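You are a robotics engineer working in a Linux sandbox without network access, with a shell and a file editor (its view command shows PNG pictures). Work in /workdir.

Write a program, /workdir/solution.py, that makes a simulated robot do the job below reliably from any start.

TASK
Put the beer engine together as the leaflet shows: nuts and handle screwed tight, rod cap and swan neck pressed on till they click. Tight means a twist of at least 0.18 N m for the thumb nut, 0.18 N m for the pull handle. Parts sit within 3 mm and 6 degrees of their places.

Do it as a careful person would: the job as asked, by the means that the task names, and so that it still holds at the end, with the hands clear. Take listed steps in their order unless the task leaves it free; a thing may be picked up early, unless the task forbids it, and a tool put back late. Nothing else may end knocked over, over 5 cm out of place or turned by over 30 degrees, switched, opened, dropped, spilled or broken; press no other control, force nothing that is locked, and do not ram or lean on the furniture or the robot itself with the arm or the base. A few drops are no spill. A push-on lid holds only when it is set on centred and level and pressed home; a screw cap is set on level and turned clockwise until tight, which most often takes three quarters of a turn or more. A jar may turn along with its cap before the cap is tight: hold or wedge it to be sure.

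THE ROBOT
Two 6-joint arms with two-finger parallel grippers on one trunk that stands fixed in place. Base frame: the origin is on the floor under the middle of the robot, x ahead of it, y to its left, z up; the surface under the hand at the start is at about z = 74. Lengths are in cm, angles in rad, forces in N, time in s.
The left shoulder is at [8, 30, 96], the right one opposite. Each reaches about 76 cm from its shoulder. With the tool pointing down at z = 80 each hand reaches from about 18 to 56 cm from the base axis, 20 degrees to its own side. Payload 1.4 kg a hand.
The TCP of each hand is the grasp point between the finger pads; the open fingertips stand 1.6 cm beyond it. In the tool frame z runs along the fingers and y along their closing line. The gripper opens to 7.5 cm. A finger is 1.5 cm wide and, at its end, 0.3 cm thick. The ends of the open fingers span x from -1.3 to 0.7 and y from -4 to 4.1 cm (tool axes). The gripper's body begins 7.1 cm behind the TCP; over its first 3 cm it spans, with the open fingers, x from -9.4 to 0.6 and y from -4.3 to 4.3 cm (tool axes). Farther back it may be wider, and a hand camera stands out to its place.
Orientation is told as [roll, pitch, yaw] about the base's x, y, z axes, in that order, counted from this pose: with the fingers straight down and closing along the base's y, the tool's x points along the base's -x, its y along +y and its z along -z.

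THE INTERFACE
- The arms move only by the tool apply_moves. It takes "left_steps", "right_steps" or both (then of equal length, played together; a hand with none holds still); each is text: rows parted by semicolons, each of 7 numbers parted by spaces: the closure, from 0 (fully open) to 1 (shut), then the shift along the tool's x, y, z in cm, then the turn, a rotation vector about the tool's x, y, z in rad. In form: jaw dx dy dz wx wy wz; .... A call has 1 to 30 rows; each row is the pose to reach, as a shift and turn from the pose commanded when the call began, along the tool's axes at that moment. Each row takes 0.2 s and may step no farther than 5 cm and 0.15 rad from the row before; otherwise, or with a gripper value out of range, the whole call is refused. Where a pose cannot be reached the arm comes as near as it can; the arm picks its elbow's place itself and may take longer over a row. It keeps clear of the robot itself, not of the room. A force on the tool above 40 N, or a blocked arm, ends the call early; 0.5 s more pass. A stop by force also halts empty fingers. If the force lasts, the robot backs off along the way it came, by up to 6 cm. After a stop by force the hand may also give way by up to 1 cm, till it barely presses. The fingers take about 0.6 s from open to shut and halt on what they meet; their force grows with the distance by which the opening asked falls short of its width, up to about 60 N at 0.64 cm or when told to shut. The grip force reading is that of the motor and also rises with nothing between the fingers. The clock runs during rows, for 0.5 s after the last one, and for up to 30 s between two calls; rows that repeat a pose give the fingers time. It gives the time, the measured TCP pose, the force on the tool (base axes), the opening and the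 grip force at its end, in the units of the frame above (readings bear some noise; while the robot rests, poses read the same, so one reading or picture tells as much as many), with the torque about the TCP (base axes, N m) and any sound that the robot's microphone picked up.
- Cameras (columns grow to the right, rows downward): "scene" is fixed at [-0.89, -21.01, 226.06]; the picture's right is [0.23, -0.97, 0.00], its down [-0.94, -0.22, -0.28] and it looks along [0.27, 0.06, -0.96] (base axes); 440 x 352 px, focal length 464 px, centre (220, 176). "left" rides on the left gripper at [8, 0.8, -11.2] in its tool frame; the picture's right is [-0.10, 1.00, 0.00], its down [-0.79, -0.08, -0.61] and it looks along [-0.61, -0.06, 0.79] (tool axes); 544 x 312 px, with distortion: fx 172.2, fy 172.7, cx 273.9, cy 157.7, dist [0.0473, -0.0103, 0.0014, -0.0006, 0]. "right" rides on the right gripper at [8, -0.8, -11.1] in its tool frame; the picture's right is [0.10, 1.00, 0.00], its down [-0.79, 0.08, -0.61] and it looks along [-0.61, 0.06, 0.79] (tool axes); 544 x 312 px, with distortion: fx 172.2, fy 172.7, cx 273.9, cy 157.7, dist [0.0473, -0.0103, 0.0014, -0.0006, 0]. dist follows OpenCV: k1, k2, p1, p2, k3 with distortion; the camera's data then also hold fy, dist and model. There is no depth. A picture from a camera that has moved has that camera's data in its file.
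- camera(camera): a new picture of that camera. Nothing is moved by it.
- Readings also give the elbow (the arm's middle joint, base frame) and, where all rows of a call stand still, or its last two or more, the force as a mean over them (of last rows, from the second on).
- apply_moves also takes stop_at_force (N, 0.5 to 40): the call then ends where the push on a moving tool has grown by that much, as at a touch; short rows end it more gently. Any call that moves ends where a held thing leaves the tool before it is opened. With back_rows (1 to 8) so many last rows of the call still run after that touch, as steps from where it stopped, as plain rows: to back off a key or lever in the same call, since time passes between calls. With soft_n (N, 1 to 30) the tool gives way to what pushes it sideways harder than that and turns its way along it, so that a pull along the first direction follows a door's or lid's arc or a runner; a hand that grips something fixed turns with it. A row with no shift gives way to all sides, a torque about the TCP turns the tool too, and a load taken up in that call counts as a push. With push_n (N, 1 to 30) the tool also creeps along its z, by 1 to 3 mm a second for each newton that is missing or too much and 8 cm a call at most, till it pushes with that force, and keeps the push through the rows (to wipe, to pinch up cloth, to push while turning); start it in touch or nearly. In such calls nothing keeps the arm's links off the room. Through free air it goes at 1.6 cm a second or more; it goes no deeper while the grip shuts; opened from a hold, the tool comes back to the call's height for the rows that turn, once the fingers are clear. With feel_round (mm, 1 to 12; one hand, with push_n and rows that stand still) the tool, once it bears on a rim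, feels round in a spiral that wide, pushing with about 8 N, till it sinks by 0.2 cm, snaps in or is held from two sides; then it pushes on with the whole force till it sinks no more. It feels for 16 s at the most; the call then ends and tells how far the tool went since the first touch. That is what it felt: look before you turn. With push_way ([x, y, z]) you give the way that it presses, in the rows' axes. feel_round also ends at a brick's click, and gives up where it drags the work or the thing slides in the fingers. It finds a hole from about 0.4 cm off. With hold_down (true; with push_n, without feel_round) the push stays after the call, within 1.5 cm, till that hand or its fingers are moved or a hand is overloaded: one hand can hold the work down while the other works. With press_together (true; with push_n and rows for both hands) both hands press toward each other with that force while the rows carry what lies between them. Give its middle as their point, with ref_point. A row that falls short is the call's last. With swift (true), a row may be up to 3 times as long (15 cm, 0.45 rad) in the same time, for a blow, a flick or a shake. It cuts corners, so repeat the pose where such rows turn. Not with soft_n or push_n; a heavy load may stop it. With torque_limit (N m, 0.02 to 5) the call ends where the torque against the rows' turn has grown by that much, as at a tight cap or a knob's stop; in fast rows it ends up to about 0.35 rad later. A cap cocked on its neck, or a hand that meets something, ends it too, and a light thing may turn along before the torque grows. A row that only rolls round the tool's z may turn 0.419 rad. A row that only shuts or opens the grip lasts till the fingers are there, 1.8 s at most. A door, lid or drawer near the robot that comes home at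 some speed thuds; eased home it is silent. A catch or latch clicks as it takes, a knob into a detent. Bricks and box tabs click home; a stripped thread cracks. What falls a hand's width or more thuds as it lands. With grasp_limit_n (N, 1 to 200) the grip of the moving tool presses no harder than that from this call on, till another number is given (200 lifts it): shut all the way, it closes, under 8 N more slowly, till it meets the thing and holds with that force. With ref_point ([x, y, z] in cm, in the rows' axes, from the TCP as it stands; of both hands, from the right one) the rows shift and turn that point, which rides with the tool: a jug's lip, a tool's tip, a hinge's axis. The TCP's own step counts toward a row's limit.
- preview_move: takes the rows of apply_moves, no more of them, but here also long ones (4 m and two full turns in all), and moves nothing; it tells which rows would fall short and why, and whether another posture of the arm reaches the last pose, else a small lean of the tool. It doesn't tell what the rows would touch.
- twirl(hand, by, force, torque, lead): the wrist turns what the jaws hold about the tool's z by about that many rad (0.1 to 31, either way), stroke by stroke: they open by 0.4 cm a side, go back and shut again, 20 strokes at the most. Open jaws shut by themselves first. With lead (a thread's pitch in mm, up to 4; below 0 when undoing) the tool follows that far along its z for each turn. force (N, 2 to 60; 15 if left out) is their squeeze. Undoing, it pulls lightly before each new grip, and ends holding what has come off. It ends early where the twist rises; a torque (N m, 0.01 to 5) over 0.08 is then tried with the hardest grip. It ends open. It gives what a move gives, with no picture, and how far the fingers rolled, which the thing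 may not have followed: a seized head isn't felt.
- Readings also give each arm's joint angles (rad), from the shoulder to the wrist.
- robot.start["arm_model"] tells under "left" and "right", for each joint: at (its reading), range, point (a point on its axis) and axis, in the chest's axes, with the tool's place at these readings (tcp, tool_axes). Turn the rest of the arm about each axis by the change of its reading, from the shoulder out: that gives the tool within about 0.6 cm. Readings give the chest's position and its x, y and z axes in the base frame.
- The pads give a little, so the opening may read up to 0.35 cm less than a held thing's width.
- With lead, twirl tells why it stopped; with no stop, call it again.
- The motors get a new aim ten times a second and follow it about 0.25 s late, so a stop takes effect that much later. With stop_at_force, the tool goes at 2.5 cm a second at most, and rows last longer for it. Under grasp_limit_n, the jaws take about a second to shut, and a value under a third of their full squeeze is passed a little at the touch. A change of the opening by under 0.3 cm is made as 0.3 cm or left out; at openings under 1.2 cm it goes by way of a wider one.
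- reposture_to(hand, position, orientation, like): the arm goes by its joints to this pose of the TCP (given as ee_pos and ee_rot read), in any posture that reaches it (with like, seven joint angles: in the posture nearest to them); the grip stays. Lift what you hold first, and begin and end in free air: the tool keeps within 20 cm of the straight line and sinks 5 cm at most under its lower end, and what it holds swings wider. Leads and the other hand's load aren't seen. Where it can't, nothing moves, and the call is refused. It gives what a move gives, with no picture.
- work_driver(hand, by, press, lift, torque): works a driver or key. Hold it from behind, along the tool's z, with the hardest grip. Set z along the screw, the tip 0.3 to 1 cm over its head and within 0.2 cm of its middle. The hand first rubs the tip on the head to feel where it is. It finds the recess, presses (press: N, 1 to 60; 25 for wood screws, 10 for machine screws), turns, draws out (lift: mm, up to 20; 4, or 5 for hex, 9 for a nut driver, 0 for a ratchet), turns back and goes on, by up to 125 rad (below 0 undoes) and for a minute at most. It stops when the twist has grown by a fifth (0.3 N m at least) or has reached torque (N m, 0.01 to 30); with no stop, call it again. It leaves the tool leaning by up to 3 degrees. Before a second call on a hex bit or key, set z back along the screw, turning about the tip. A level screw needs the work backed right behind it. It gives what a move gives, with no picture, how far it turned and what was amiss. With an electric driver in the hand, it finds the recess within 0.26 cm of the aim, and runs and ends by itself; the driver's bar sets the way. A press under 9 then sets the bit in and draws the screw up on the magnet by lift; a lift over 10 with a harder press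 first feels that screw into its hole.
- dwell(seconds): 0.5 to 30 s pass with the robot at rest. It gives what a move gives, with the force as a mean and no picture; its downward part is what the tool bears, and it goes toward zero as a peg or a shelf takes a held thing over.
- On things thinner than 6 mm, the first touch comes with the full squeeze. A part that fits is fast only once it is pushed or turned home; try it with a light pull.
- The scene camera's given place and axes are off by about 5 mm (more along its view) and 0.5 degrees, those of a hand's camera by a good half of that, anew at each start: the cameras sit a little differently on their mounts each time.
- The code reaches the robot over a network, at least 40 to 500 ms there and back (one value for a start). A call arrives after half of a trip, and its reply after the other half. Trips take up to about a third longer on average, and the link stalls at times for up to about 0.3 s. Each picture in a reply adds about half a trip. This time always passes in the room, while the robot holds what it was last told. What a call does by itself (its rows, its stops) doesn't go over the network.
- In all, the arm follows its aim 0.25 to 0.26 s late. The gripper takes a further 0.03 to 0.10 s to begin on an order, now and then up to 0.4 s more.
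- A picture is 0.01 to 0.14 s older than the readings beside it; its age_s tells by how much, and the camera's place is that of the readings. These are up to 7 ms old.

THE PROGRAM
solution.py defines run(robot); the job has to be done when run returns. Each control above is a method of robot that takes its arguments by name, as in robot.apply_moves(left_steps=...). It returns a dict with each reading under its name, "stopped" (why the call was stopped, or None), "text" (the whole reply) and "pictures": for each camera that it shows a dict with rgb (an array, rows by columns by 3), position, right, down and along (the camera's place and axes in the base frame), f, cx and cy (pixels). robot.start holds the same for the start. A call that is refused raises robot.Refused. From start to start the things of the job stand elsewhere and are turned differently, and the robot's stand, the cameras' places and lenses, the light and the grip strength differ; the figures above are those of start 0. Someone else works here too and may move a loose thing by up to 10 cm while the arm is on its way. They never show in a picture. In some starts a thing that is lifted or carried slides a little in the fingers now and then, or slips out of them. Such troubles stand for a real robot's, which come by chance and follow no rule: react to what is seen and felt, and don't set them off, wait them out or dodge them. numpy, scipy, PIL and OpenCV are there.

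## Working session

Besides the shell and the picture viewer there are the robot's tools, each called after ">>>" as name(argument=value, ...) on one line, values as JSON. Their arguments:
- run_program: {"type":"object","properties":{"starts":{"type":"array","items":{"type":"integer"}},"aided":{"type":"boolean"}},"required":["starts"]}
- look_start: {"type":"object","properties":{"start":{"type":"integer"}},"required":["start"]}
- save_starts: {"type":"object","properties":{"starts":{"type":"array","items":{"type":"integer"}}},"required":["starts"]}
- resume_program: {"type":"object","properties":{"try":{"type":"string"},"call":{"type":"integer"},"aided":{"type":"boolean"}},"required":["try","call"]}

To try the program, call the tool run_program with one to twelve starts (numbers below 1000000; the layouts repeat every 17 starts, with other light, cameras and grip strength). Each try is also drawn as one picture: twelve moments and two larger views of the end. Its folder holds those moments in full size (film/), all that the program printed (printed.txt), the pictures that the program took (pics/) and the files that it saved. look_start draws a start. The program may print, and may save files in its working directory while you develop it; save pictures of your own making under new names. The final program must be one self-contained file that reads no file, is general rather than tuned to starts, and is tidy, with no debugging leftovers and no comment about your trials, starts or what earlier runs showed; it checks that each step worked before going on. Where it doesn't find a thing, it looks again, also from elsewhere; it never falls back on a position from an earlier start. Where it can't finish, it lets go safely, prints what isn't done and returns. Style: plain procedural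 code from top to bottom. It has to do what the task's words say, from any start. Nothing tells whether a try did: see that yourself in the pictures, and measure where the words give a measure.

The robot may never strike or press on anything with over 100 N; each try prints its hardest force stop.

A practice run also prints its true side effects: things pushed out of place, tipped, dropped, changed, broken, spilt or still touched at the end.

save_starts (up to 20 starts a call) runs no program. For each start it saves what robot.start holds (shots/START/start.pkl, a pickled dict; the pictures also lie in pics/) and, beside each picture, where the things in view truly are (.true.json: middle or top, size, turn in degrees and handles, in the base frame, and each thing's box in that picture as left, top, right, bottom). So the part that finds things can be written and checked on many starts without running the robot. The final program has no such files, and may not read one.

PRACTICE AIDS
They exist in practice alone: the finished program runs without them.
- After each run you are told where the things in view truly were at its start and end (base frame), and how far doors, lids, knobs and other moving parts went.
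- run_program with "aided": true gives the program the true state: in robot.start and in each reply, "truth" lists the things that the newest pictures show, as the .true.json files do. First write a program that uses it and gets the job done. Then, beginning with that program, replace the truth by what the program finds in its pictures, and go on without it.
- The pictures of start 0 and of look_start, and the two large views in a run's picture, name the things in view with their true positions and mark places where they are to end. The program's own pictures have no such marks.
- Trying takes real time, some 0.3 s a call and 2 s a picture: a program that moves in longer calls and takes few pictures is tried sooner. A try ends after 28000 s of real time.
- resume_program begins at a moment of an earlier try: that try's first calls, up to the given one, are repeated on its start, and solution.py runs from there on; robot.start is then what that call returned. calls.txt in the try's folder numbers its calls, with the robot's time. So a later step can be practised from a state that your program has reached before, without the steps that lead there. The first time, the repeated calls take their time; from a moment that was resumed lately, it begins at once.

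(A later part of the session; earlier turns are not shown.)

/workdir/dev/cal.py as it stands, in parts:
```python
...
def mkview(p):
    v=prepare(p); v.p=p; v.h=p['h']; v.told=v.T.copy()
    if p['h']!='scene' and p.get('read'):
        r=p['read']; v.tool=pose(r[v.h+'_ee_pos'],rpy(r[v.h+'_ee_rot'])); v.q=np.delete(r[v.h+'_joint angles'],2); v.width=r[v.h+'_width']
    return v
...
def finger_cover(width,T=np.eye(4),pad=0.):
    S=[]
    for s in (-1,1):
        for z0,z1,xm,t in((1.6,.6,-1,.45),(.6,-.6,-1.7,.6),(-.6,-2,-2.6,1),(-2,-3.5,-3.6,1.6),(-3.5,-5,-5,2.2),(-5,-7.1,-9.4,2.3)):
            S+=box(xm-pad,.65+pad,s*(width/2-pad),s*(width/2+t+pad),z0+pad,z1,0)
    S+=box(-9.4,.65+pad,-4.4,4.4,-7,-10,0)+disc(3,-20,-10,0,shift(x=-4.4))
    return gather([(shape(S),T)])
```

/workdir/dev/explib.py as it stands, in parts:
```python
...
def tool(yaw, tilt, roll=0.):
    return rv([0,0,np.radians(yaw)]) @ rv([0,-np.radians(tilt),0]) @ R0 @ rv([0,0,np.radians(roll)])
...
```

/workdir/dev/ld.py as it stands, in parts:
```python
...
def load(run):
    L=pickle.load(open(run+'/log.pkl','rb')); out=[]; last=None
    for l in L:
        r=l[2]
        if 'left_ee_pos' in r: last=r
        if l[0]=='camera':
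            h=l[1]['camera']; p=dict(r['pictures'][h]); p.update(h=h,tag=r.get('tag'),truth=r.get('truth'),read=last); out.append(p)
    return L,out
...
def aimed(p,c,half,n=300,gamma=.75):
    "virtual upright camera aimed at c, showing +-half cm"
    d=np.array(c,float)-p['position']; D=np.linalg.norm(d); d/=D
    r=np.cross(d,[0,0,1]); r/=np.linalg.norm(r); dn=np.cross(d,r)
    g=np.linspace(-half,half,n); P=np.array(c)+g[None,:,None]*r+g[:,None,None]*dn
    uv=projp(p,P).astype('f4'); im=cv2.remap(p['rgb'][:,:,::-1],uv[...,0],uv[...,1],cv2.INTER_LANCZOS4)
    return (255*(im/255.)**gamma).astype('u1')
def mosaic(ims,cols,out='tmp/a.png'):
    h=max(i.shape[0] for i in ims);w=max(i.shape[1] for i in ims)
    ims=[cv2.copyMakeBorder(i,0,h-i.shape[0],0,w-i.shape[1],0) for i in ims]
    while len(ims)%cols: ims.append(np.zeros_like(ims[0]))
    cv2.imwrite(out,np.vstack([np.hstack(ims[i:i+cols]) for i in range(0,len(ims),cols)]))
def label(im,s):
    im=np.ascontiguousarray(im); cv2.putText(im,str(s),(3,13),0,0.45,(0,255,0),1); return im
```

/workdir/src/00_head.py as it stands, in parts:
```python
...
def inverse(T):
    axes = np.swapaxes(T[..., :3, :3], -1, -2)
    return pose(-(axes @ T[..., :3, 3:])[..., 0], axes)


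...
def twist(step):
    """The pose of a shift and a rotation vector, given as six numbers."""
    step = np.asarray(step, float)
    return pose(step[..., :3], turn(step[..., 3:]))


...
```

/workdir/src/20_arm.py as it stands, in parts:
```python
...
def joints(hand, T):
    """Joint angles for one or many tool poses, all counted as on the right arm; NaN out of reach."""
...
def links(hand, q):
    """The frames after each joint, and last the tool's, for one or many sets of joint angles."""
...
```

```bash
cd /workdir && cat dev/cal.py dev/ld.py dev/explib.py tmp/base.py tmp/arm.py tmp/fing.py
```

```text
# geometry / camera calibration helpers (dev only)
import pickle
for f in ('src/00_head.py','src/10_shapes.py','src/30_vision.py'): exec(open(f).read())
exec(open('dev/ld.py').read())
from scipy.optimize import least_squares
def rpy(r): return Rotation.from_euler('xyz', r).as_matrix() @ np.diag([-1.,1,-1])
def mkview(p):
    v=prepare(p); v.p=p; v.h=p['h']; v.told=v.T.copy()
    if p['h']!='scene' and p.get('read'):
        r=p['read']; v.tool=pose(r[v.h+'_ee_pos'],rpy(r[v.h+'_ee_rot'])); v.q=np.delete(r[v.h+'_joint angles'],2); v.width=r[v.h+'_width']
    return v
def overlay(v,items,c=None,half=None,n=400,gamma=.7,cover=None):
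    if c is None:
        im=(255*(v.p['rgb'][:,:,::-1]/255.)**gamma).astype('u1'); im=cv2.resize(im,None,fx=n,fy=n,interpolation=cv2.INTER_CUBIC)
        to=lambda P:(project(v,P)+.5)*n-.5
    else:
        c=np.array(c,float); eye=v.T[:3,3]; d=unit(c-eye); D=length(c-eye); r=unit(np.cross(d,EZ)); dn=np.cross(d,r)
        g=np.linspace(-half,half,n); uv=project(v,c+g[None,:,None]*r+g[:,None,None]*dn)
        im=cv2.remap(v.p['rgb'][:,:,::-1],uv.astype('f4'),None,cv2.INTER_LANCZOS4); im=(255*(im/255.)**gamma).astype('u1')
        def to(P):
            q=P-eye; return (np.stack([q@r,q@dn],1)*D/(q@d)[:,None]+half)/(2*half)*(n-1)
    im=np.ascontiguousarray(im)
    for b,T in items:
        k,P,px,nm=seen_edges(v,b,T,cover)
        for u in to(P):
            if np.abs(u).max()<9999: cv2.circle(im,tuple((u*16).astype(int)),9,(0,255,0),-1,cv2.LINE_AA,4)
    if c is None and v.h!='scene': im=im[::-1,::-1]
    return im
def plane_view(v,T,a,b,ra,rb,off=(0,0,0),s=30,gamma=.5):
    "picture rectified onto the plane spanned by axes a,b of frame T, with a cm grid"
    A=np.arange(*ra,1/s);Bb=np.arange(rb[1],rb[0],-1/s)
    P=np.array(off,float)+A[None,:,None]*np.array(a)+Bb[:,None,None]*np.array(b)
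    uv=project(v,P@T[:3,:3].T+T[:3,3])
    im=cv2.remap(v.p['rgb'][:,:,::-1],uv.astype('f4'),None,cv2.INTER_LANCZOS4); im=np.ascontiguousarray((255*(im/255.)**gamma).astype('u1'))
    st=1 if s>=40 else 2
    for x in range(int(np.ceil(ra[0])),int(ra[1])+1):
        if x%st: continue
        u=int(round((x-ra[0])*s)); cv2.putText(im,str(x),(u-4,im.shape[0]-3),0,.4,(0,255,255),1)
        for y in range(int(np.ceil(rb[0])),int(rb[1])+1):
            if y%st==0: cv2.drawMarker(im,(u,int(round((rb[1]-y)*s))),(0,255,0),0,4)
    for y in range(int(np.ceil(rb[0])),int(rb[1])+1):
        if y%st==0: cv2.putText(im,str(y),(1,int(round((rb[1]-y)*s))+4),0,.4,(0,255,255),1)
    return im
def toolof(v,h):
    r=v.p['read']; return pose(r[h+'_ee_pos'],rpy(r[h+'_ee_rot']))
_st=stations
class Rec: mode=None; tape=[]; i=0
def stations(span,least):
    if Rec.mode=='play':
        n=Rec.tape[Rec.i]; Rec.i+=1; return (np.arange(n)+.5)/n
    r=_st(span,least)
    if Rec.mode=='rec': Rec.tape.append(len(r))
    return r
def calibrate(build,par,free,obs,reaches=(3,2,1.5,1.5),psig=1.):
    """build(par)->shape (or dict of shapes by obs key); obs: list of ns(view,T,frame,sig,cover,x,key); the shape pose gets a per-obs correction."""
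    for reach in reaches:
        Rec.mode='rec';Rec.tape=[]; B=build(par); Bs=[]
        for k in free:
            Rec.mode='play';Rec.i=0; Bs.append(build({**par,k:par[k]+.01}))
        Rec.mode=None
        get=lambda b,o: b[o.key] if isinstance(b,dict) else b
        rows=[]
        for o in obs:
            moved=o.frame@twist(o.sig*o.x); T=moved@inverse(o.frame)@o.T; v=o.view
            k,P,px,nm=seen_edges(v,get(B,o),T,o.cover)
            if len(k)<5: rows.append(None); continue
            off,cl=find_edges(v,px,nm,reach); eye=carry(inverse(T),[v.T[:3,3]])[0]
            Jp=np.stack([np.sum((project(v,carry(T,outline(get(b,o),eye)[0][k]))-px)*nm,1)/.01 for b in Bs],1)
            Jx=np.einsum('ni,nij->nj',nm,pixel_slopes(v,P,px,pose(moved[:3,3],o.frame[:3,:3])))*o.sig
            rows.append([Jp,Jx,off,cl,off.copy()])
        for sc in (.7,.45,.3):
            H=np.eye(len(free))/psig**2*30; g=np.zeros(len(free)); keep=[]
            for o,r in zip(obs,rows):
                if r is None: keep.append(None); continue
                Jp,Jx,off,cl,res=r; w=cl/(1+(res/(sc*reach))**2)**2
                A=np.linalg.inv(Jx.T@(Jx*w[:,None])+np.eye(6)); C=Jp.T@(Jx*w[:,None]); b=Jx.T@(w*off)-o.x
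                H+=Jp.T@(Jp*w[:,None])-C@A@C.T; g+=Jp.T@(w*off)-C@A@b; keep.append((A,C,b))
            dp=np.linalg.solve(H,g)
            for o,r,kk in zip(obs,rows,keep):
                if r is None: continue
                o.dx=kk[0]@(kk[2]-kk[1].T@dp); r[4]=r[2]-r[0]@dp-r[1]@o.dx
        for o,r in zip(obs,rows):
            if r is None: o.score=0; continue
            o.x=o.x+o.dx; o.score=np.mean(r[3]*np.exp(-(r[4]/.9)**2)); o.Tf=o.frame@twist(o.sig*o.x)@inverse(o.frame)@o.T
        par={**par,**{k:par[k]+d for k,d in zip(free,dp)}}
    sd=np.sqrt(np.diag(np.linalg.inv(H)))
    print(' '.join(f'{k}={par[k]:.2f}'+('?' if s>.03 else '') for k,s in zip(free,sd)),'| score',np.mean([o.score for o in obs]).round(2))
    return par
def finger_cover(width,T=np.eye(4),pad=0.):
    S=[]
    for s in (-1,1):
        for z0,z1,xm,t in((1.6,.6,-1,.45),(.6,-.6,-1.7,.6),(-.6,-2,-2.6,1),(-2,-3.5,-3.6,1.6),(-3.5,-5,-5,2.2),(-5,-7.1,-9.4,2.3)):
            S+=box(xm-pad,.65+pad,s*(width/2-pad),s*(width/2+t+pad),z0+pad,z1,0)
    S+=box(-9.4,.65+pad,-4.4,4.4,-7,-10,0)+disc(3,-20,-10,0,shift(x=-4.4))
    return gather([(shape(S),T)])
import pickle,cv2,numpy as np
np.set_printoptions(precision=2,suppress=True,linewidth=170)
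def load(run):
    L=pickle.load(open(run+'/log.pkl','rb')); out=[]; last=None
    for l in L:
        r=l[2]
        if 'left_ee_pos' in r: last=r
        if l[0]=='camera':
            h=l[1]['camera']; p=dict(r['pictures'][h]); p.update(h=h,tag=r.get('tag'),truth=r.get('truth'),read=last); out.append(p)
    return L,out
def axes(p): return np.stack([p['right'],p['down'],p['along']],1)
def projp(p,P,pos=None,R=None):
    d=(np.array(P,float)-(p['position'] if pos is None else pos))@(axes(p) if R is None else R); z=d[...,2]; x=d[...,0]/z; y=d[...,1]/z
    k=p.get('dist',np.zeros(5)); r=x*x+y*y; g=1+k[0]*r+k[1]*r*r
    return np.stack([p['cx']+p['f']*(x*g+2*k[2]*x*y+k[3]*(r+2*x*x)),p['cy']+p.get('fy',p['f'])*(y*g+k[2]*(r+2*y*y)+2*k[3]*x*y)],-1)
def aimed(p,c,half,n=300,gamma=.75):
    "virtual upright camera aimed at c, showing +-half cm"
    d=np.array(c,float)-p['position']; D=np.linalg.norm(d); d/=D
    r=np.cross(d,[0,0,1]); r/=np.linalg.norm(r); dn=np.cross(d,r)
    g=np.linspace(-half,half,n); P=np.array(c)+g[None,:,None]*r+g[:,None,None]*dn
    uv=projp(p,P).astype('f4'); im=cv2.remap(p['rgb'][:,:,::-1],uv[...,0],uv[...,1],cv2.INTER_LANCZOS4)
    return (255*(im/255.)**gamma).astype('u1')
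def mosaic(ims,cols,out='tmp/a.png'):
    h=max(i.shape[0] for i in ims);w=max(i.shape[1] for i in ims)
    ims=[cv2.copyMakeBorder(i,0,h-i.shape[0],0,w-i.shape[1],0) for i in ims]
    while len(ims)%cols: ims.append(np.zeros_like(ims[0]))
    cv2.imwrite(out,np.vstack([np.hstack(ims[i:i+cols]) for i in range(0,len(ims),cols)]))
def label(im,s):
    im=np.ascontiguousarray(im); cv2.putText(im,str(s),(3,13),0,0.45,(0,255,0),1); return im
import numpy as np, pickle, time, os
from scipy.spatial.transform import Rotation as Rot
R0 = np.diag([-1., 1., -1.])
def rpy(r): return Rot.from_euler('xyz', r).as_matrix() @ R0
def rv(v): return Rot.from_rotvec(v).as_matrix()
def logr(R): return Rot.from_matrix(R).as_rotvec()
def tool(yaw, tilt, roll=0.):
    return rv([0,0,np.radians(yaw)]) @ rv([0,-np.radians(tilt),0]) @ R0 @ rv([0,0,np.radians(roll)])
class X: pass
S = X()
def init(robot):
    S.robot = robot; S.last = robot.start; S.log=[]
    S.cmd = {h: meas(h) for h in ('left','right')}
    S.jaw = {'left':0., 'right':0.}
def meas(h):
    return np.array(S.last[h+'_ee_pos'],float), rpy(S.last[h+'_ee_rot'])
def call(name, **k):
    t=time.time()
    r = getattr(S.robot,name)(**k)
    if 'left_ee_pos' in r: S.last = r
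    S.log.append((name,k,r,time.time()-t))
    return r
def move(h, p, R, jaw=None, step=4., rstep=.13, hold=0, **k):
    p0,Q0 = S.cmd[h]
    if jaw is not None: S.jaw[h]=jaw
    d = np.array(p,float)-p0; w = logr(Q0.T@R)
    n = int(max(1,np.ceil(np.linalg.norm(d)/step),np.ceil(np.linalg.norm(w)/rstep)))
    rows=[(S.jaw[h],*(Q0.T@d*i/n),*(w*i/n)) for i in list(range(1,n+1))+[n]*hold]
    r = call('apply_moves', **{h+'_steps':'; '.join(' '.join('%.4f'%x for x in row) for row in rows)}, **k)
    S.cmd[h]=(np.array(p,float),R)
    if r['stopped'] or 'out of reach' in r['text']:
        print('STOP',r['stopped'] or [x for x in r['text'].split('\n') if 'out of reach' in x][0][50:]); S.cmd[h]=meas(h)
    return r
CAM={'left':np.array([8,.8,-11.2]),'right':np.array([8,-.8,-11.1])}
def camto(h,c,R,**k):
    return move(h,np.array(c)-R@CAM[h],R,**k)
def dump(name='log.pkl'):
    pickle.dump(S.log,open(name,'wb'))
exec(open('dev/cal.py').read())
import time
V=[]
for r in ('005','006','007'):
    L,P=load(f'runs/{r}_start2'); V+=[mkview(p) for p in P if p['h']!='scene']
def build(p):
    S=box(p['x0'],p['x1'],-p['w'],p['w'],0,p['h'],0)+disc(p['br'],p['h'],p['bh'],0,bore=p['bb'])
    c=p['pc']
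    S+=box(c-p['px'],c+p['px'],-p['py'],p['py'],p['fh'],p['ph'],0)+box(c-p['fx'],c+p['fx'],-p['fy'],p['fy'],p['h'],p['fh'],0)
    M=[]
    for s in(-1,1):
        S+=disc(p['sr'],p['h'],p['sh'],0,shift(y=p['sy']*s))+box(c-p['cx'],c+p['cx'],s*p['c0'],s*p['c1'],p['ph'],p['ch'],0)
        M+=[circle(p['hr'],shift(c,s*y,p['hz'])@spin(EX,90*DEG)) for y in (p['c0'],p['c1'])]
        for e in(-1,1):
            x=p['tc']+e*p['tx']; y=s*p['ty']
            S+=box(x,x+e*p['tt'],y+s*p['tt'],y-s*p['tl'],p['h'],p['th'],0)+box(x,x-e*p['tl'],y,y+s*p['tt'],p['h'],p['th'],0)
    S+=box(p['x0']-p['al'],p['x0'],-p['aw'],p['aw'],0,p['ah'],0)+box(p['x1'],p['x1']+p['al'],-p['aw'],p['aw'],0,p['ah'],0)
    M+=[line((p['n0'],-p['w']-.05,z),(p['n1'],-p['w']-.05,z)) for z in (p['nz0'],p['nz1'])]+[line((x,-p['w']-.05,p['nz0']),(x,-p['w']-.05,p['nz1'])) for x in (p['n0'],p['n1'])]
    return shape(S,M)
par=dict(x0=-17.45,x1=12.48,w=6,h=2,br=2.25,bh=3.5,bb=.65,pc=8.55,px=2.15,py=1.85,fh=2.8,ph=13.35,fx=2.3,fy=2.3,sr=.35,sh=12.6,sy=4.35,cx=2,c0=1.3,c1=1.9,ch=15.85,hr=.5,hz=14.7,
 tc=-11.2,tx=5.15,ty=2.95,tt=.3,tl=1.5,th=2.6,al=2.2,aw=1.2,ah=.25,n0=.5,n1=6.5,nz0=.35,nz1=1.65)
T=pose((51.8,17.1,74))@spin(EZ,-90*DEG)
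sig=np.array([.7,.7,.7,.025,.025,.025])
for it in range(3):
    B=build(par); obs=[]; t=time.time()
    for v in V:
        cover=finger_cover(v.width,v.tool,.4)
        if len(seen_edges(v,B,T,cover)[0])<250: continue
        f=fit([(v,cover)],B,T,v.tool,sig,tries=4)
        obs.append(SimpleNamespace(view=v,T=T,frame=v.tool,sig=sig,cover=cover,x=f.x,score=f.score))
    sc=np.array([o.score for o in obs]); print(len(obs),time.time()-t,np.sort(sc)[::8])
    good=[o for o in obs if o.score>np.percentile(sc,25)]
    par=calibrate(build,par,[k for k in par if k not in('x0','x1','tt')],good,(5,4,3,2,2,1.5) if it<2 else (2,2,1.5,1.5),psig=3)
pickle.dump((par,[(o.view.h,o.view.q,o.view.tool,o.view.T,o.Tf,o.score,[id(x) for x in V].index(id(o.view))) for o in good]),open('tmp/basefit.pkl','wb'))
B=build(par)
mosaic([label(overlay(o.view,[(B,o.Tf)],n=1.5,cover=o.cover),f'{o.score:.2f}') for o in good[3:40:6][:6]],2)
exec(open('dev/cal.py').read()); exec(open('src/20_arm.py').read())
s=open('tmp/base.py').read(); exec(s[s.index('def build'):s.index('par=dict')])
par,D=pickle.load(open('tmp/basefit.pkl','rb'))
V=[]
for r in ('005','006','007'):
    L,P=load(f'runs/{r}_start2'); V+=[mkview(p) for p in P if p['h']!='scene']
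T0=pose((51.8,17.1,74))@spin(EZ,-90*DEG)
def model(x,v):
    y=x[4:16] if v.h=='left' else x[16:]
    return links(v.h,joints(v.h,v.tool)+y[:6])[-1]@twist(y[6:])
M=[(V[i],inverse(Tf)@tool) for h,q,tool,cam,Tf,sc,i in D if sc>.5]
x=np.zeros(28)
for it in range(4):
    def res(x):
        B=T0@twist([x[0],x[1],0,0,0,x[2]])
        return np.array([untwist(inverse(model(x,v))@B@pose(Z[:3,3]*(1+x[3]),Z[:3,:3]))*[1,1,1,25,25,25] for v,Z in M])
    pr=np.r_[.01,.01,.1,.01,np.tile([10,10,10,2,2,2,.1,.1,.1,2,2,2],2)]
    x=least_squares(lambda x:np.r_[res(x).ravel(),x*pr],x,loss='soft_l1',f_scale=.08).x
    print('mad',1.48*np.median(np.abs(res(x)),0)*[1,1,1,2.29,2.29,2.29],'base',x[:3],'scale',round(x[3],4),len(M))
    if it==3: break
    B=T0@twist([x[0],x[1],0,0,0,x[2]]); obs=[]; sig=np.array([.15,.15,.15,.006,.006,.006])
    for v in V:
        tool=model(x,v); v.T=tool@inverse(v.tool)@v.told; cover=finger_cover(v.width,tool,.4)
        if len(seen_edges(v,build(par),B,cover)[0])<250: continue
        f=fit([(v,cover)],build(par),B,tool,sig); obs.append(SimpleNamespace(view=v,T=B,frame=tool,sig=sig,cover=cover,x=f.x,score=f.score))
    par=calibrate(build,par,[k for k in par if k not in('x0','x1','tt')],obs,(4,3,2,1.5,1.5),psig=3)
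    M=[(o.view,inverse(o.Tf)@o.frame) for o in obs if o.score>.45]
for k in (4,16): print(np.degrees(x[k:k+6]),x[k+6:k+9],np.degrees(x[k+9:k+12]))
pickle.dump((par,x),open('tmp/arm.pkl','wb'))
exec(open('dev/cal.py').read())
V=[]
for s in range(17):
    d=pickle.load(open(f'shots/{s}/start.pkl','rb'))
    for h in('left','right'):
        p=dict(d['pictures'][h]);p.update(h=h,read=d); V.append(mkview(p))
def build(p):
    M=[]
    for s in(-1,1):
        w=3.75; out=[(p['xt'],s*(w+p['t0']),p['zt']),(p['x1'],s*(w+p['t1']),-.8),(p['x2'],s*(w+p['t2']),-2.0),(p['x3'],s*(w+p['t3']),-5.)]
        M+=[line(a,b) for a,b in zip(out,out[1:])]
        M+=[line((p['xt'],s*w,p['zt']),(p['xi'],s*(w+p['yi']),-5))]
        bk=[(p['b0'],s*w,p['zt']),(p['b1'],s*w,-1),(p['b2'],s*w,-4)]
        M+=[line(a,b) for a,b in zip(bk,bk[1:])]
        M+=[line((p['b0'],s*w,p['zt']),(p['xt'],s*w,p['zt']))]
        M+=[line((-1.2,s*w,p['zs']),(.4,s*w,p['zs']))]
    return shape([],M,box(0,.1,0,.1,50,51,0))
par=dict(xt=.5,t0=.25,zt=1.55,x1=.65,t1=.6,x2=.65,t2=1.0,x3=.65,t3=2.15,xi=.65,yi=0,b0=-.6,b1=-2.1,b2=-4.2,zs=-6.0)
sig=np.array([.3,.3,.3,.005,.005,.005]); obs=[]
for v in V:
    f=fit([(v,None)],build(par),v.tool,v.T,sig); obs.append(SimpleNamespace(view=v,T=v.tool,frame=v.T,sig=sig,cover=None,x=f.x))
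par=calibrate(build,par,[k for k in par if k not in('x1','x2','x3')],obs,(3,2,2,1.5,1.5,1.5,1.5))
X=np.array([untwist(inverse(o.view.tool)@o.Tf) for o in obs]); print(X.mean(0),X.std(0),np.degrees(X[:,3:].std(0))); print(np.array([o.score for o in obs]))
B=build(par)
mosaic([label(overlay(o.view,[(B,o.Tf)],n=3,gamma=.45)[130:600,330:1250],i) for i,o in list(enumerate(obs))[:4]],2)
```

View /workdir/tmp/leaflet.png

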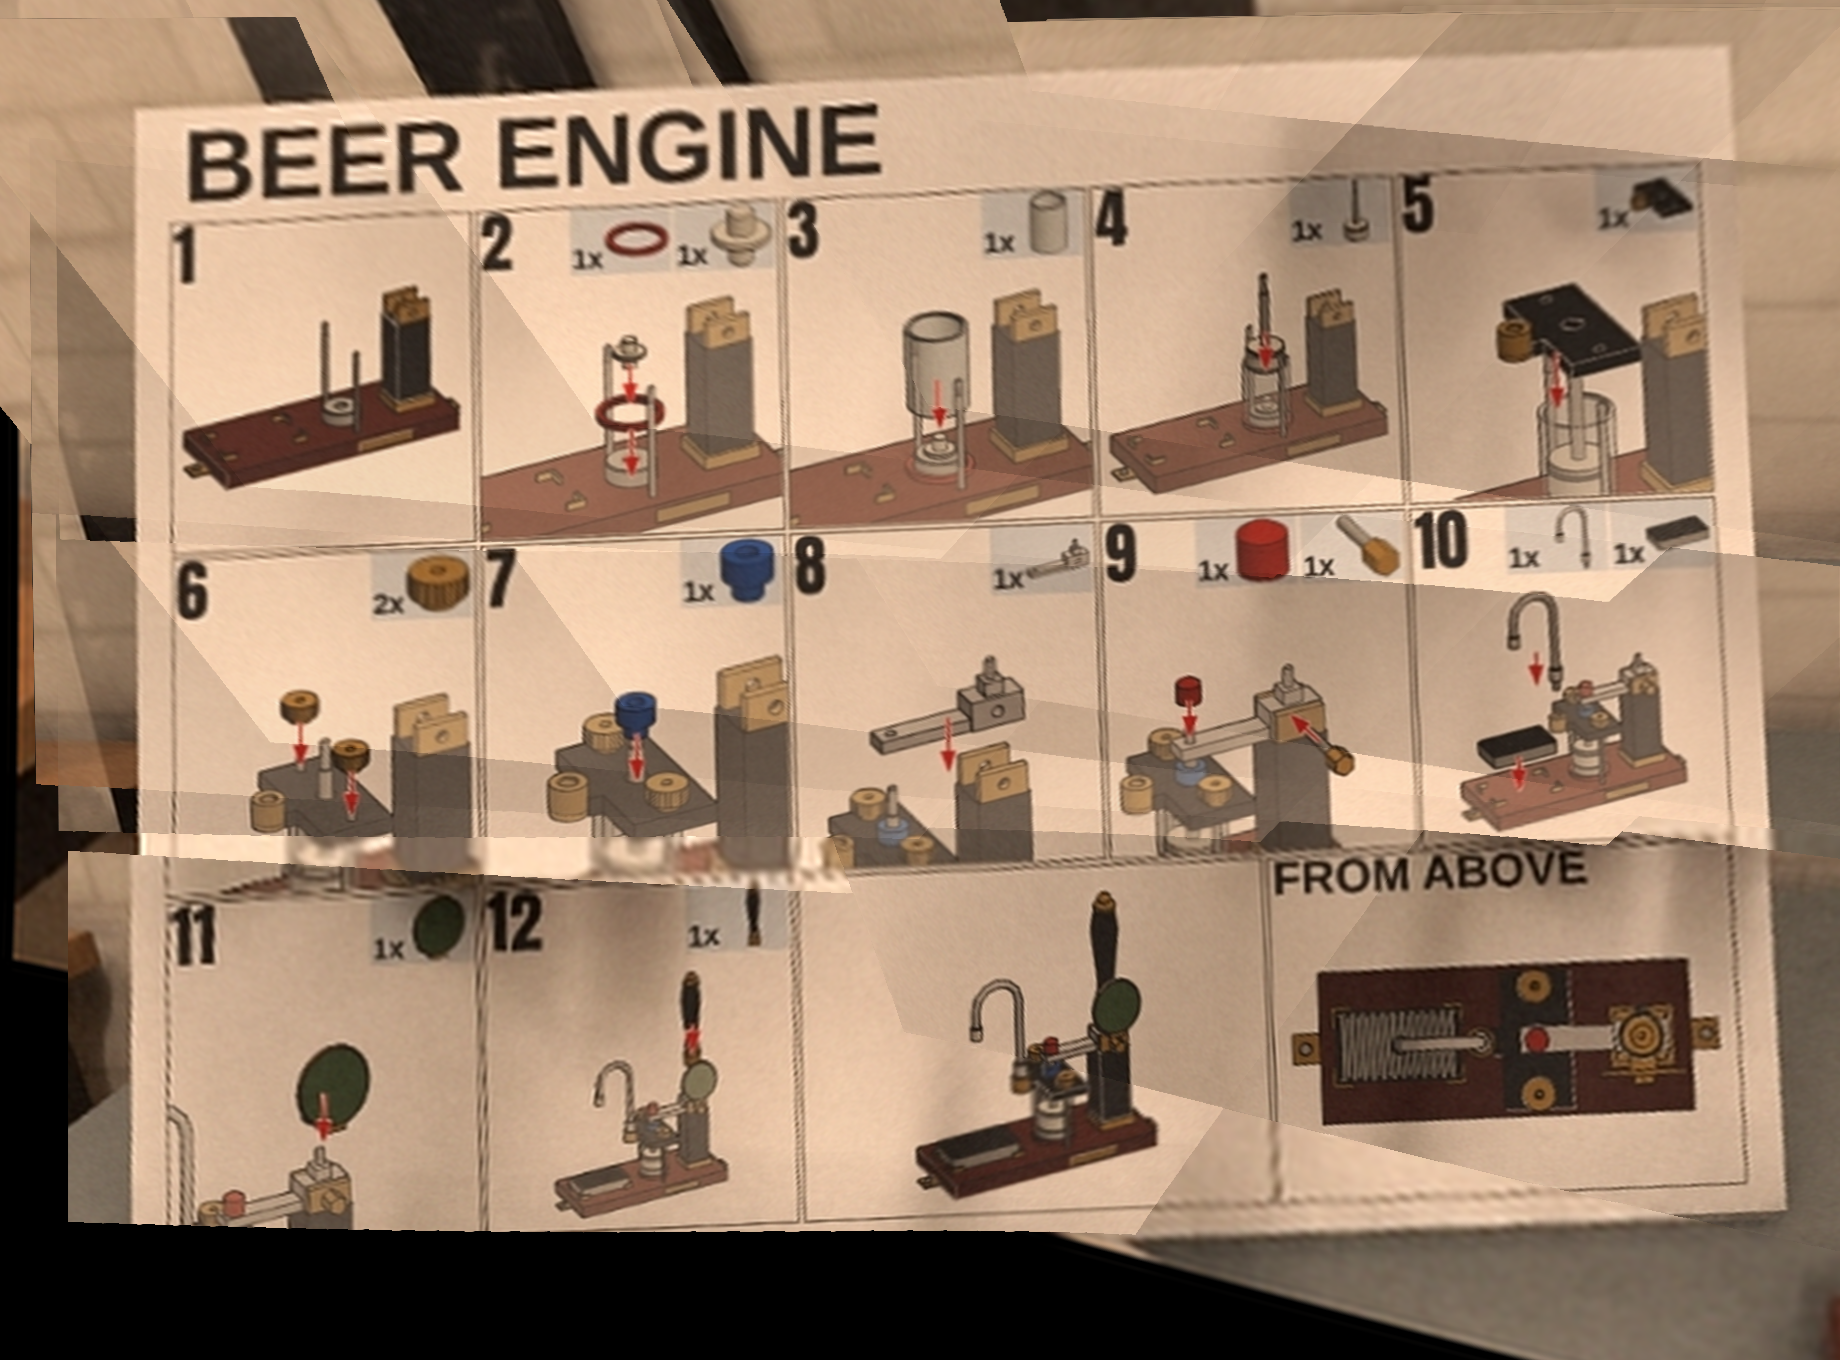

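View /workdir/start0/pics/000_scene.png

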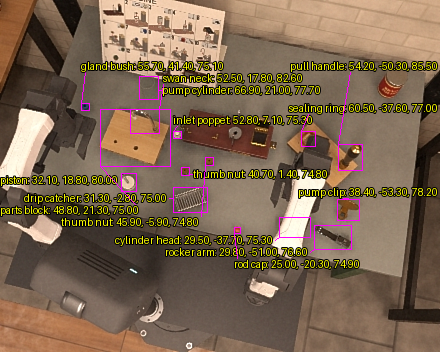

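```bash
cd /workdir && cat > dev/pc.py <<'EOF'
# loads start-2 close-ups with arm-model-corrected cameras
exec(open('dev/cal.py').read()); exec(open('src/20_arm.py').read())
import os
VV={}
for r in ('005','006','007'):
    L,P=load(f'runs/{r}_start2'); VV[r]=[mkview(p) for p in P]
bpar,ax=pickle.load(open('tmp/arm.pkl','rb'))
def model(x,v):
    y=x[4:16] if v.h=='left' else x[16:]
    return links(v.h,joints(v.h,v.tool)+y[:6])[-1]@twist(y[6:])
for r in VV:
    for v in VV[r]:
        if v.h!='scene': v.true=model(ax,v); v.T=v.true@inverse(v.tool)@v.told; v.cover=finger_cover(v.width,v.true,.3)
def tr(v,name):
    for t in v.p['truth']:
        if name in t['name']: return t
EOF
python3 -c "
exec(open('dev/pc.py').read())
print(VV['006'][13].p['truth'][:2])
for r in VV: print(r,[(i,v.h[0],v.p['tag']) for i,v in enumerate(VV[r])])
print(np.degrees(ax[4:10]),ax[10:13],np.degrees(ax[13:16]));print(np.degrees(ax[16:22]),ax[22:25],np.degrees(ax[25:28]))
for v in VV['006'][::4]:
    if v.h!='scene': print(v.h,v.tool[:3,3],v.true[:3,3]-v.tool[:3,3],np.degrees(Rotation.from_matrix(v.true[:3,:3]@v.tool[:3,:3].T).as_rotvec()))
"; cat shots/2/pics/000_scene.true.json | python3 -c "
import json,sys
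d=json.load(sys.stdin)
for t in (d if isinstance(d,list) else d.get('things',d)): print(t)"
```

```text
[{'name': 'inlet poppet', 'centre': [35.3, 35.7, 75.3], 'size': [2.8, 2.8, 2.7], 'yaw': -104.0, 'tilt': 0, 'foot_top_z': [74.0, 76.7]}, {'name': 'sealing ring', 'centre': [46.5, -4.2, 77.0], 'size': [5.8, 5.8, 0.5], 'yaw': -91.0, 'tilt': 0, 'foot_top_z': [76.8, 77.3]}]
005 [(0, 'l', None), (1, 'l', None), (2, 'l', None), (3, 'l', None), (4, 'l', None), (5, 'l', None), (6, 'l', None), (7, 'l', None), (8, 'r', None), (9, 'r', None), (10, 's', None)]
006 [(0, 'l', ('boss', (51.3, 17.3, 78))), (1, 'l', ('boss', (51.3, 17.3, 78))), (2, 'l', ('boss', (51.3, 17.3, 78))), (3, 'l', ('boss', (51.3, 17.3, 78))), (4, 'l', ('boss', (51.3, 17.3, 78))), (5, 'l', ('post', (51.3, 9.3, 88))), (6, 'l', ('post', (51.3, 9.3, 88))), (7, 'l', ('post', (51.3, 9.3, 88))), (8, 'l', ('post', (51.3, 9.3, 88))), (9, 'l', ('post', (51.3, 9.3, 88))), (10, 'l', ('tray', (51.3, 28, 76))), (11, 'l', ('tray', (51.3, 28, 76))), (12, 'l', ('tray', (51.3, 28, 76))), (13, 'l', ('inlet poppet', [35.3, 35.7, 75.3])), (14, 'l', ('inlet poppet', [35.3, 35.7, 75.3])), (15, 'l', ('inlet poppet', [35.3, 35.7, 75.3])), (16, 'l', ('pump cylinder', [57.1, 50.0, 77.7])), (17, 'l', ('pump cylinder', [57.1, 50.0, 77.7])), (18, 'l', ('pump cylinder', [57.1, 50.0, 77.7])), (19, 'l', ('piston', [28.1, 18.6, 80.0])), (20, 'l', ('piston', [28.1, 18.6, 80.0])), (21, 'l', ('piston', [28.1, 18.6, 80.0])), (22, 'l', ('gland bush', [24.4, 63.4, 75.1])), (23, 'l', ('gland bush', [24.4, 63.4, 75.1])), (24, 'l', ('gland bush', [24.4, 63.4, 75.1])), (25, 'l', ('drip catcher', [24.1, 28.5, 75.0])), (26, 'l', ('drip catcher', [24.1, 28.5, 75.0])), (27, 'l', ('drip catcher', [24.1, 28.5, 75.0])), (28, 'l', ('thumb nut', [39.7, 22.7, 74.8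])), (29, 'l', ('thumb nut', [39.7, 22.7, 74.8])), (30, 'l', ('rod cap', [30.6, 28.7, 74.9])), (31, 'l', ('rod cap', [30.6, 28.7, 74.9])), (32, 'l', ('rod cap', [30.6, 28.7, 74.9])), (33, 'l', ('swan neck', [45.5, 46.6, 82.6])), (34, 'l', ('swan neck', [45.5, 46.6, 82.6])), (35, 'l', ('swan neck', [45.5, 46.6, 82.6])), (36, 'r', ('post', (51.3, 9.3, 88))), (37, 'r', ('post', (51.3, 9.3, 88))), (38, 'r', ('post', (51.3, 9.3, 88))), (39, 'r', ('post', (51.3, 9.3, 88))), (40, 'r', ('post', (51.3, 9.3, 88))), (41, 'r', ('sealing ring', [46.5, -4.2, 77.0])), (42, 'r', ('sealing ring', [46.5, -4.2, 77.0])), (43, 'r', ('sealing ring', [46.5, -4.2, 77.0])), (44, 'r', ('cylinder head', [28.9, 8.2, 75.3])), (45, 'r', ('cylinder head', [28.9, 8.2, 75.3])), (46, 'r', ('cylinder head', [28.9, 8.2, 75.3])), (47, 'r', ('pivot pin', [45.1, -12.1, 76.8])), (48, 'r', ('pivot pin', [45.1, -12.1, 76.8])), (49, 's', None)]
007 [(0, 'l', ('hand', array([ 36.24, -20.51, 110.74]))), (1, 'l', ('hand', array([ 40., -14., 116.]))), (2, 'l', ('hand', array([ 40., -14., 116.]))), (3, 'l', ('hand', array([ 40., -14., 116.]))), (4, 'l', ('hand', array([ 40., -14., 116.]))), (5, 'l', ('hand', array([ 33.07, -14.  , 112.  ]))), (6, 'l', ('hand', array([ 37.31, -21.4 , 109.39]))), (7, 'l', ('hand', array([ 37.31, -21.4 , 109.39]))), (8, 'r', ('hand', array([ 36.24,  20.51, 110.74]))), (9, 'r', ('hand', array([ 40.,  14., 116.]))), (10, 'r', ('hand', array([ 40.,  14., 116.]))), (11, 'r', ('hand', array([ 40.,  14., 116.]))), (12, 'r', ('hand', array([ 40.,  14., 116.]))), (13, 'r', ('hand', array([ 33.07,  14.  , 112.  ]))), (14, 'r', ('hand', array([ 37.31,  21.4 , 109.39]))), (15, 'r', ('hand', array([ 37.31,  21.4 , 109.39]))), (16, 'l', ('drip catcher', [24.1, 28.5, 75.0])), (17, 'l', ('drip catcher',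 [24.1, 28.5, 75.0])), (18, 'l', ('drip catcher', [24.1, 28.5, 75.0])), (19, 'l', ('thumb nut', [39.7, 22.7, 74.8])), (20, 'l', ('thumb nut', [39.7, 22.7, 74.8])), (21, 'l', ('thumb nut', [39.7, 22.7, 74.8])), (22, 'l', ('rod cap', [30.6, 28.7, 74.9])), (23, 'l', ('rod cap', [30.6, 28.7, 74.9])), (24, 'l', ('rod cap', [30.6, 28.7, 74.9])), (25, 'l', ('swan neck', [45.5, 46.6, 82.6])), (26, 'l', ('swan neck', [45.5, 46.6, 82.6])), (27, 'l', ('swan neck', [45.5, 46.6, 82.6])), (28, 'l', ('neck top', (45.5, 46.6, 88))), (29, 'l', ('neck top', (45.5, 46.6, 88))), (30, 'l', ('neck top', (45.5, 46.6, 88))), (31, 'l', ('neck foot', (45.5, 43.5, 77))), (32, 'l', ('neck foot', (45.5, 43.5, 77))), (33, 'r', ('cylinder head', [28.9, 8.2, 75.3])), (34, 'r', ('cylinder head', [28.9, 8.2, 75.3])), (35, 'r', ('cylinder head', [28.9, 8.2, 75.3])), (36, 'r', ('rocker arm', [59.0, -29.2, 76.6])), (37, 'r', ('rocker arm', [59.0, -29.2, 76.6])), (38, 'r', ('rocker arm', [59.0, -29.2, 76.6])), (39, 'r', ('pump clip', [39.8, -29.3, 78.2])), (40, 'r', ('pump clip', [39.8, -29.3, 78.2])), (41, 'r', ('pump clip', [39.8, -29.3, 78.2])), (42, 'r', ('pull handle', [48.2, -18.2, 85.5])), (43, 'r', ('pull handle', [48.2, -18.2, 85.5])), (44, 'r', ('pull handle', [48.2, -18.2, 85.5])), (45, 'r', ('handle top', (48.2, -18.2, 91))), (46, 'r', ('handle top', (48.2, -18.2, 91))), (47, 'r', ('handle top', (48.2, -18.2, 91))), (48, 'r', ('handle foot', (48.2, -18.2, 78))), (49, 'r', ('handle foot', (48.2, -18.2, 78))), (50, 'r', ('handle foot', (48.2, -18.2, 78))), (51, 's', None)]
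[ 2.66  0.2  -0.22  3.28 -0.97 -0.67] [ 0.   -0.1   0.38] [ 0.34 -0.32 -0.6 ]
[ 2.96  0.35 -0.27 -2.61 -2.76 -2.16] [ 0.4  -0.03 -0.99] [ 0.17  0.11 -2.11]
left [52.16 22.82 81.5 ] [-0.78  1.72 -0.23] [-0.76  3.19  3.99]
left [45.5  20.47 84.62] [-1.    1.51 -0.51] [-1.09  3.99  3.43]
left [54.89 13.03 92.42] [ 0.24  2.47 -1.05] [-0.04  2.38  2.38]
left [52.91 31.58 80.84] [-1.1   2.01 -0.79] [-1.09  2.32  3.14]
left [54.13 53.2  85.88] [-2.02  1.52 -0.67] [-2.02  1.71  3.4 ]
left [33.44 16.5  80.65] [-0.64  1.37 -0.32] [-0.01  2.93  3.77]
left [27.99 61.56 78.51] [-2.04 -0.46 -0.38] [-3.86  1.34  3.89]
left [41.48 48.33 79.8 ] [-1.76  0.46 -0.52] [-3.42  2.39  3.45]
left [36.24 54.02 84.69] [-1.87  1.3  -0.46] [-1.41  1.57  2.59]
right [54.48 12.85 91.66] [-1.6   1.54  0.78] [-1.98 -5.58  2.89]
right [44.9  12.09 94.83] [-1.07  1.38  0.79] [-0.96 -5.63  4.91]
right [31.55  6.66 80.76] [-2.26  1.01  0.81] [-2.11 -3.22  2.43]
right [47.44 -6.73 81.15] [-2.25  1.89  0.42] [-2.7  -0.76  0.82]
{'name': 'inlet poppet', 'centre': [35.3, 35.7, 75.3], 'size': [2.8, 2.8, 2.7], 'yaw': -104.0, 'tilt': 0, 'foot_top_z': [74.0, 76.7], 'box': [147, 187, 155, 196]}
{'name': 'sealing ring', 'centre': [46.5, -4.2, 77.0], 'size': [5.8, 5.8, 0.5], 'yaw': -91.0, 'tilt': 0, 'foot_top_z': [76.8, 77.3], 'box': [266, 177, 284, 194]}
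{'name': 'pump cylinder', 'centre': [57.1, 50.0, 77.7], 'size': [5.4, 5.4, 7.5], 'yaw': 124.0, 'tilt': 0, 'foot_top_z': [74.0, 81.5], 'box': [119, 110, 138, 133]}
{'name': 'piston', 'centre': [28.1, 18.6, 80.0], 'size': [4.5, 4.5, 12.0], 'yaw': -89.0, 'tilt': 0, 'foot_top_z': [74.0, 86.0], 'box': [188, 215, 202, 231]}
{'name': 'cylinder head', 'centre': [28.9, 8.2, 75.3], 'size': [8.6, 11.0, 2.6], 'yaw': -66.0, 'tilt': 0, 'foot_top_z': [74.0, 76.6], 'box': [214, 210, 243, 246]}
{'name': 'gland bush', 'centre': [24.4, 63.4, 75.1], 'size': [2.4, 2.4, 2.2], 'yaw': 73.0, 'tilt': 0, 'foot_top_z': [74.0, 76.2], 'box': [57, 199, 66, 207]}
{'name': 'rocker arm', 'centre': [59.0, -29.2, 76.6], 'size': [11.9, 2.4, 5.2], 'yaw': 9.0, 'tilt': 0, 'foot_top_z': [74.0, 79.1], 'box': [349, 153, 358, 176]}
{'name': 'pivot pin', 'centre': [45.1, -12.1, 76.8], 'size': [1.8, 1.6, 6.2], 'yaw': -91.0, 'tilt': 90, 'foot_top_z': [76.0, 77.6], 'box': [293, 186, 301, 205]}
{'name': 'drip catcher', 'centre': [24.1, 28.5, 75.0], 'size': [10.0, 5.6, 2.0], 'yaw': -86.0, 'tilt': 0, 'foot_top_z': [74.0, 76.0], 'box': [146, 217, 180, 240]}
{'name': 'pump clip', 'centre': [39.8, -29.3, 78.2], 'size': [7.0, 4.7, 8.4], 'yaw': -47.0, 'tilt': 0, 'foot_top_z': [74.0, 82.4], 'box': [339, 217, 361, 234]}
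{'name': 'thumb nut', 'centre': [57.7, 1.7, 74.8], 'size': [2.6, 2.6, 1.6], 'yaw': -66.0, 'tilt': 0, 'foot_top_z': [74.0, 75.6], 'box': [260, 150, 268, 158]}
{'name': 'thumb nut', 'centre': [39.7, 22.7, 74.8], 'size': [2.6, 2.6, 1.6], 'yaw': 19.0, 'tilt': 0, 'foot_top_z': [74.0, 75.6], 'box': [188, 184, 196, 193]}
{'name': 'rod cap', 'centre': [30.6, 28.7, 74.9], 'size': [1.9, 1.9, 1.8], 'yaw': -167.0, 'tilt': 0, 'foot_top_z': [74.0, 75.8], 'box': [165, 206, 171, 213]}
{'name': 'swan neck', 'centre': [45.5, 46.6, 82.6], 'size': [8.0, 1.8, 16.6], 'yaw': -88.0, 'tilt': 3, 'foot_top_z': [74.2, 91.1], 'box': [111, 137, 141, 160]}
{'name': 'pull handle', 'centre': [48.2, -18.2, 85.5], 'size': [3.7, 3.7, 19.0], 'yaw': -91.0, 'tilt': 0, 'foot_top_z': [76.0, 95.0], 'box': [312, 170, 333, 196]}
{'name': 'peg board', 'centre': [46.4, -10.7, 75.7], 'size': [22.0, 12.0, 3.4], 'yaw': -91.0, 'tilt': 0, 'foot_top_z': [74.0, 77.4], 'box': [257, 167, 329, 218]}
```

```bash
cd /workdir && cat > tmp/t.py <<'EOF'
exec(open('dev/pc.py').read())
ims=[]
def show(r,idx,name,half,dz=0):
    for i in idx:
        v=VV[r][i]; c=np.array(tr(v,name)['centre'])+[0,0,dz]
        if name=='thumb nut': c=np.array([39.7,22.7,74.8])
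        ims.append(label(aimed(v.p,c,half,300,.6),f'{r}:{i}'))
show('006',(13,14,15),'poppet',2.6);show('006',(22,23,24),'bush',2.6)
show('006',(16,17,18),'pump cyl',5.5);show('006',(19,20,21),'piston',7.5)
show('007',(19,20,21),'thumb nut',2.6);show('007',(22,),'rod cap',2.6);show('006',(30,31),'rod cap',2.6)
show('006',(41,42,43),'ring',5);show('006',(47,48),'pivot',5);show('007',(48,),'pivot',5)
mosaic(ims,6)
EOF
python3 tmp/t.py
```

```text
(no output)
```

View /workdir/tmp/a.png

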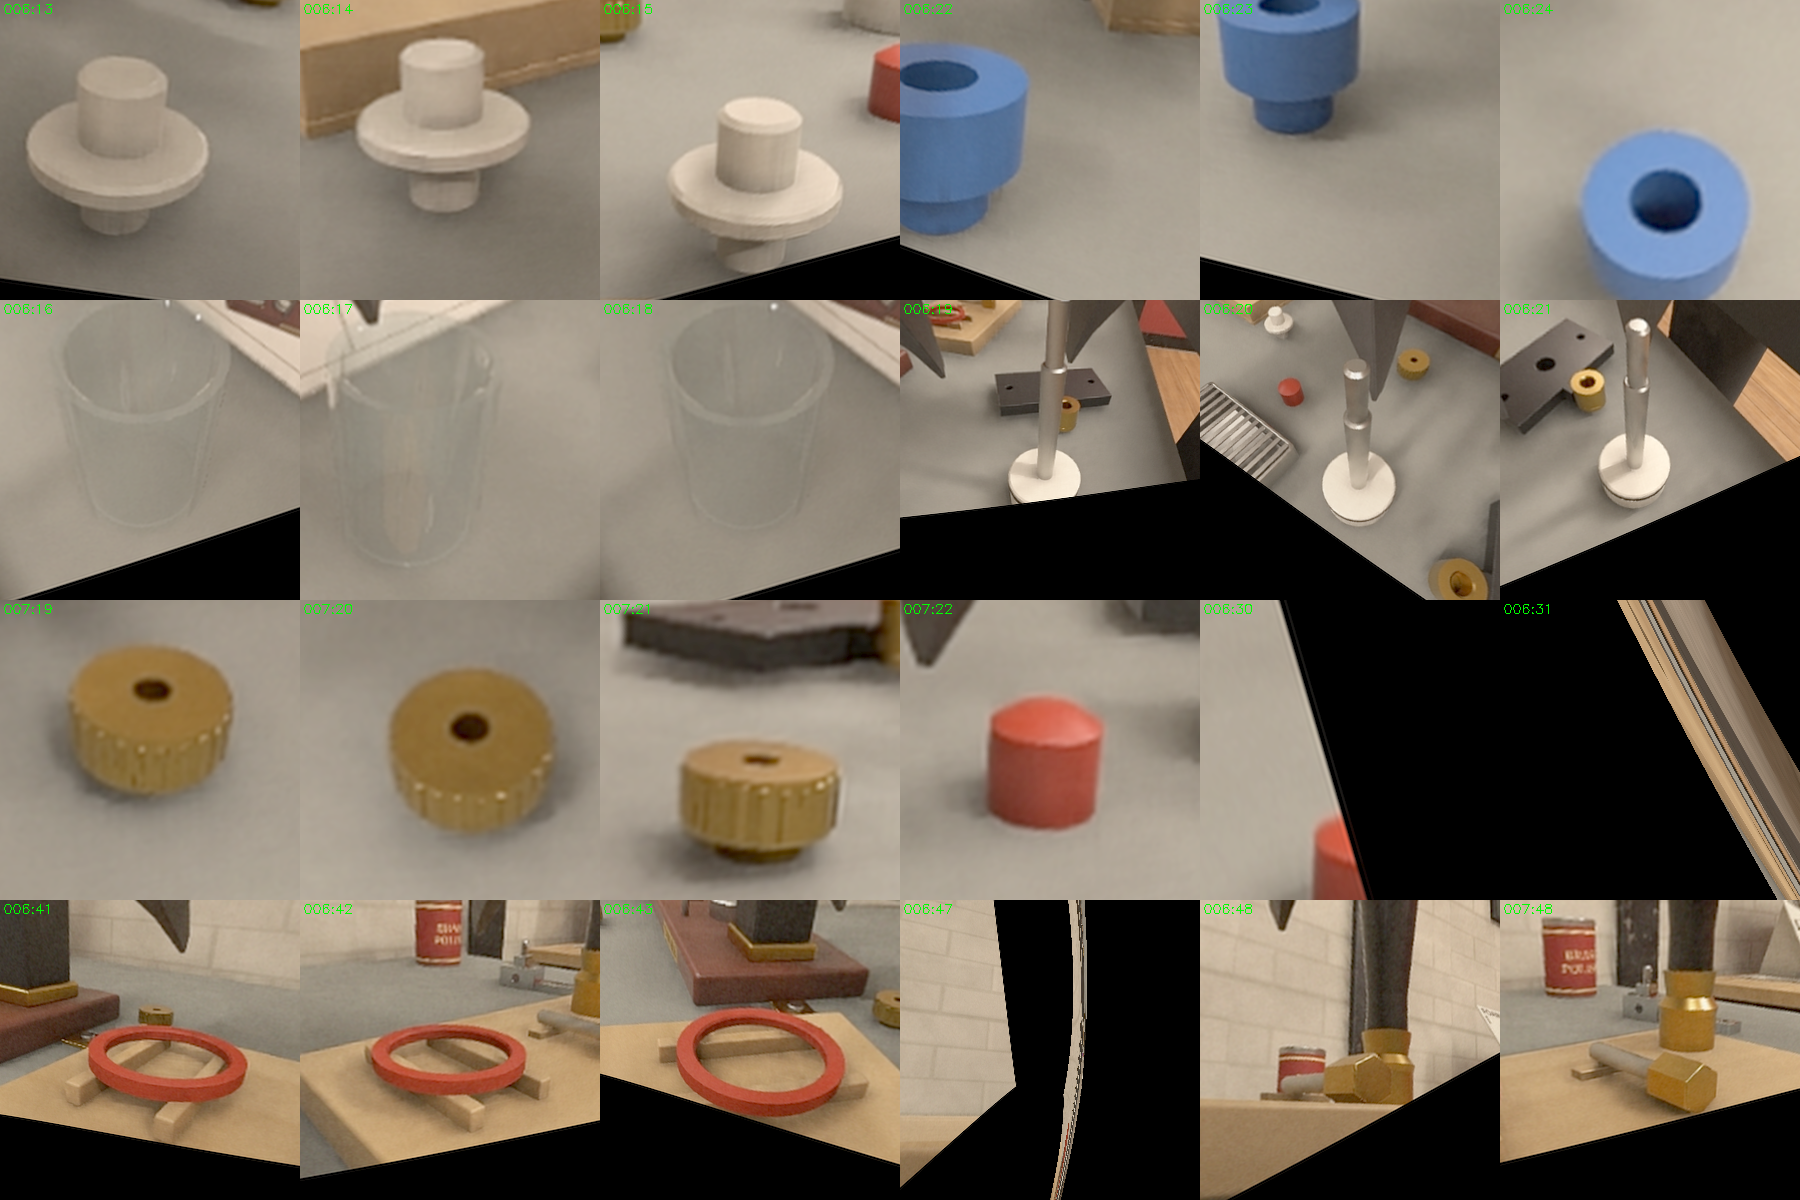

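```bash
cd /workdir && cat > tmp/t.py <<'EOF'
exec(open('dev/pc.py').read())
ims=[]
def show(r,idx,name,half,dz=0,c=None):
    for i in idx:
        v=VV[r][i]; cc=np.array(tr(v,name)['centre'])+[0,0,dz] if c is None else c
        ims.append(label(aimed(v.p,cc,half,360,.55),f'{r}:{i}'))
show('007',(33,34,35),'cylinder head',7);show('007',(16,17),'drip',7)
show('007',(36,37,38),'rocker',7);show('007',(39,40),'clip',6)
show('007',(41,),'clip',6);show('007',(25,26,27),'swan',11);show('007',(31,),'swan',4,c=(45.5,43.5,77))
show('007',(42,43),'handle',11);show('007',(45,),'handle',5,c=(48.2,-18.2,91));show('007',(49,50),'handle',5,c=(48.2,-18.2,78))
mosaic(ims,5)
EOF
python3 tmp/t.py
```

```text
(no output)
```

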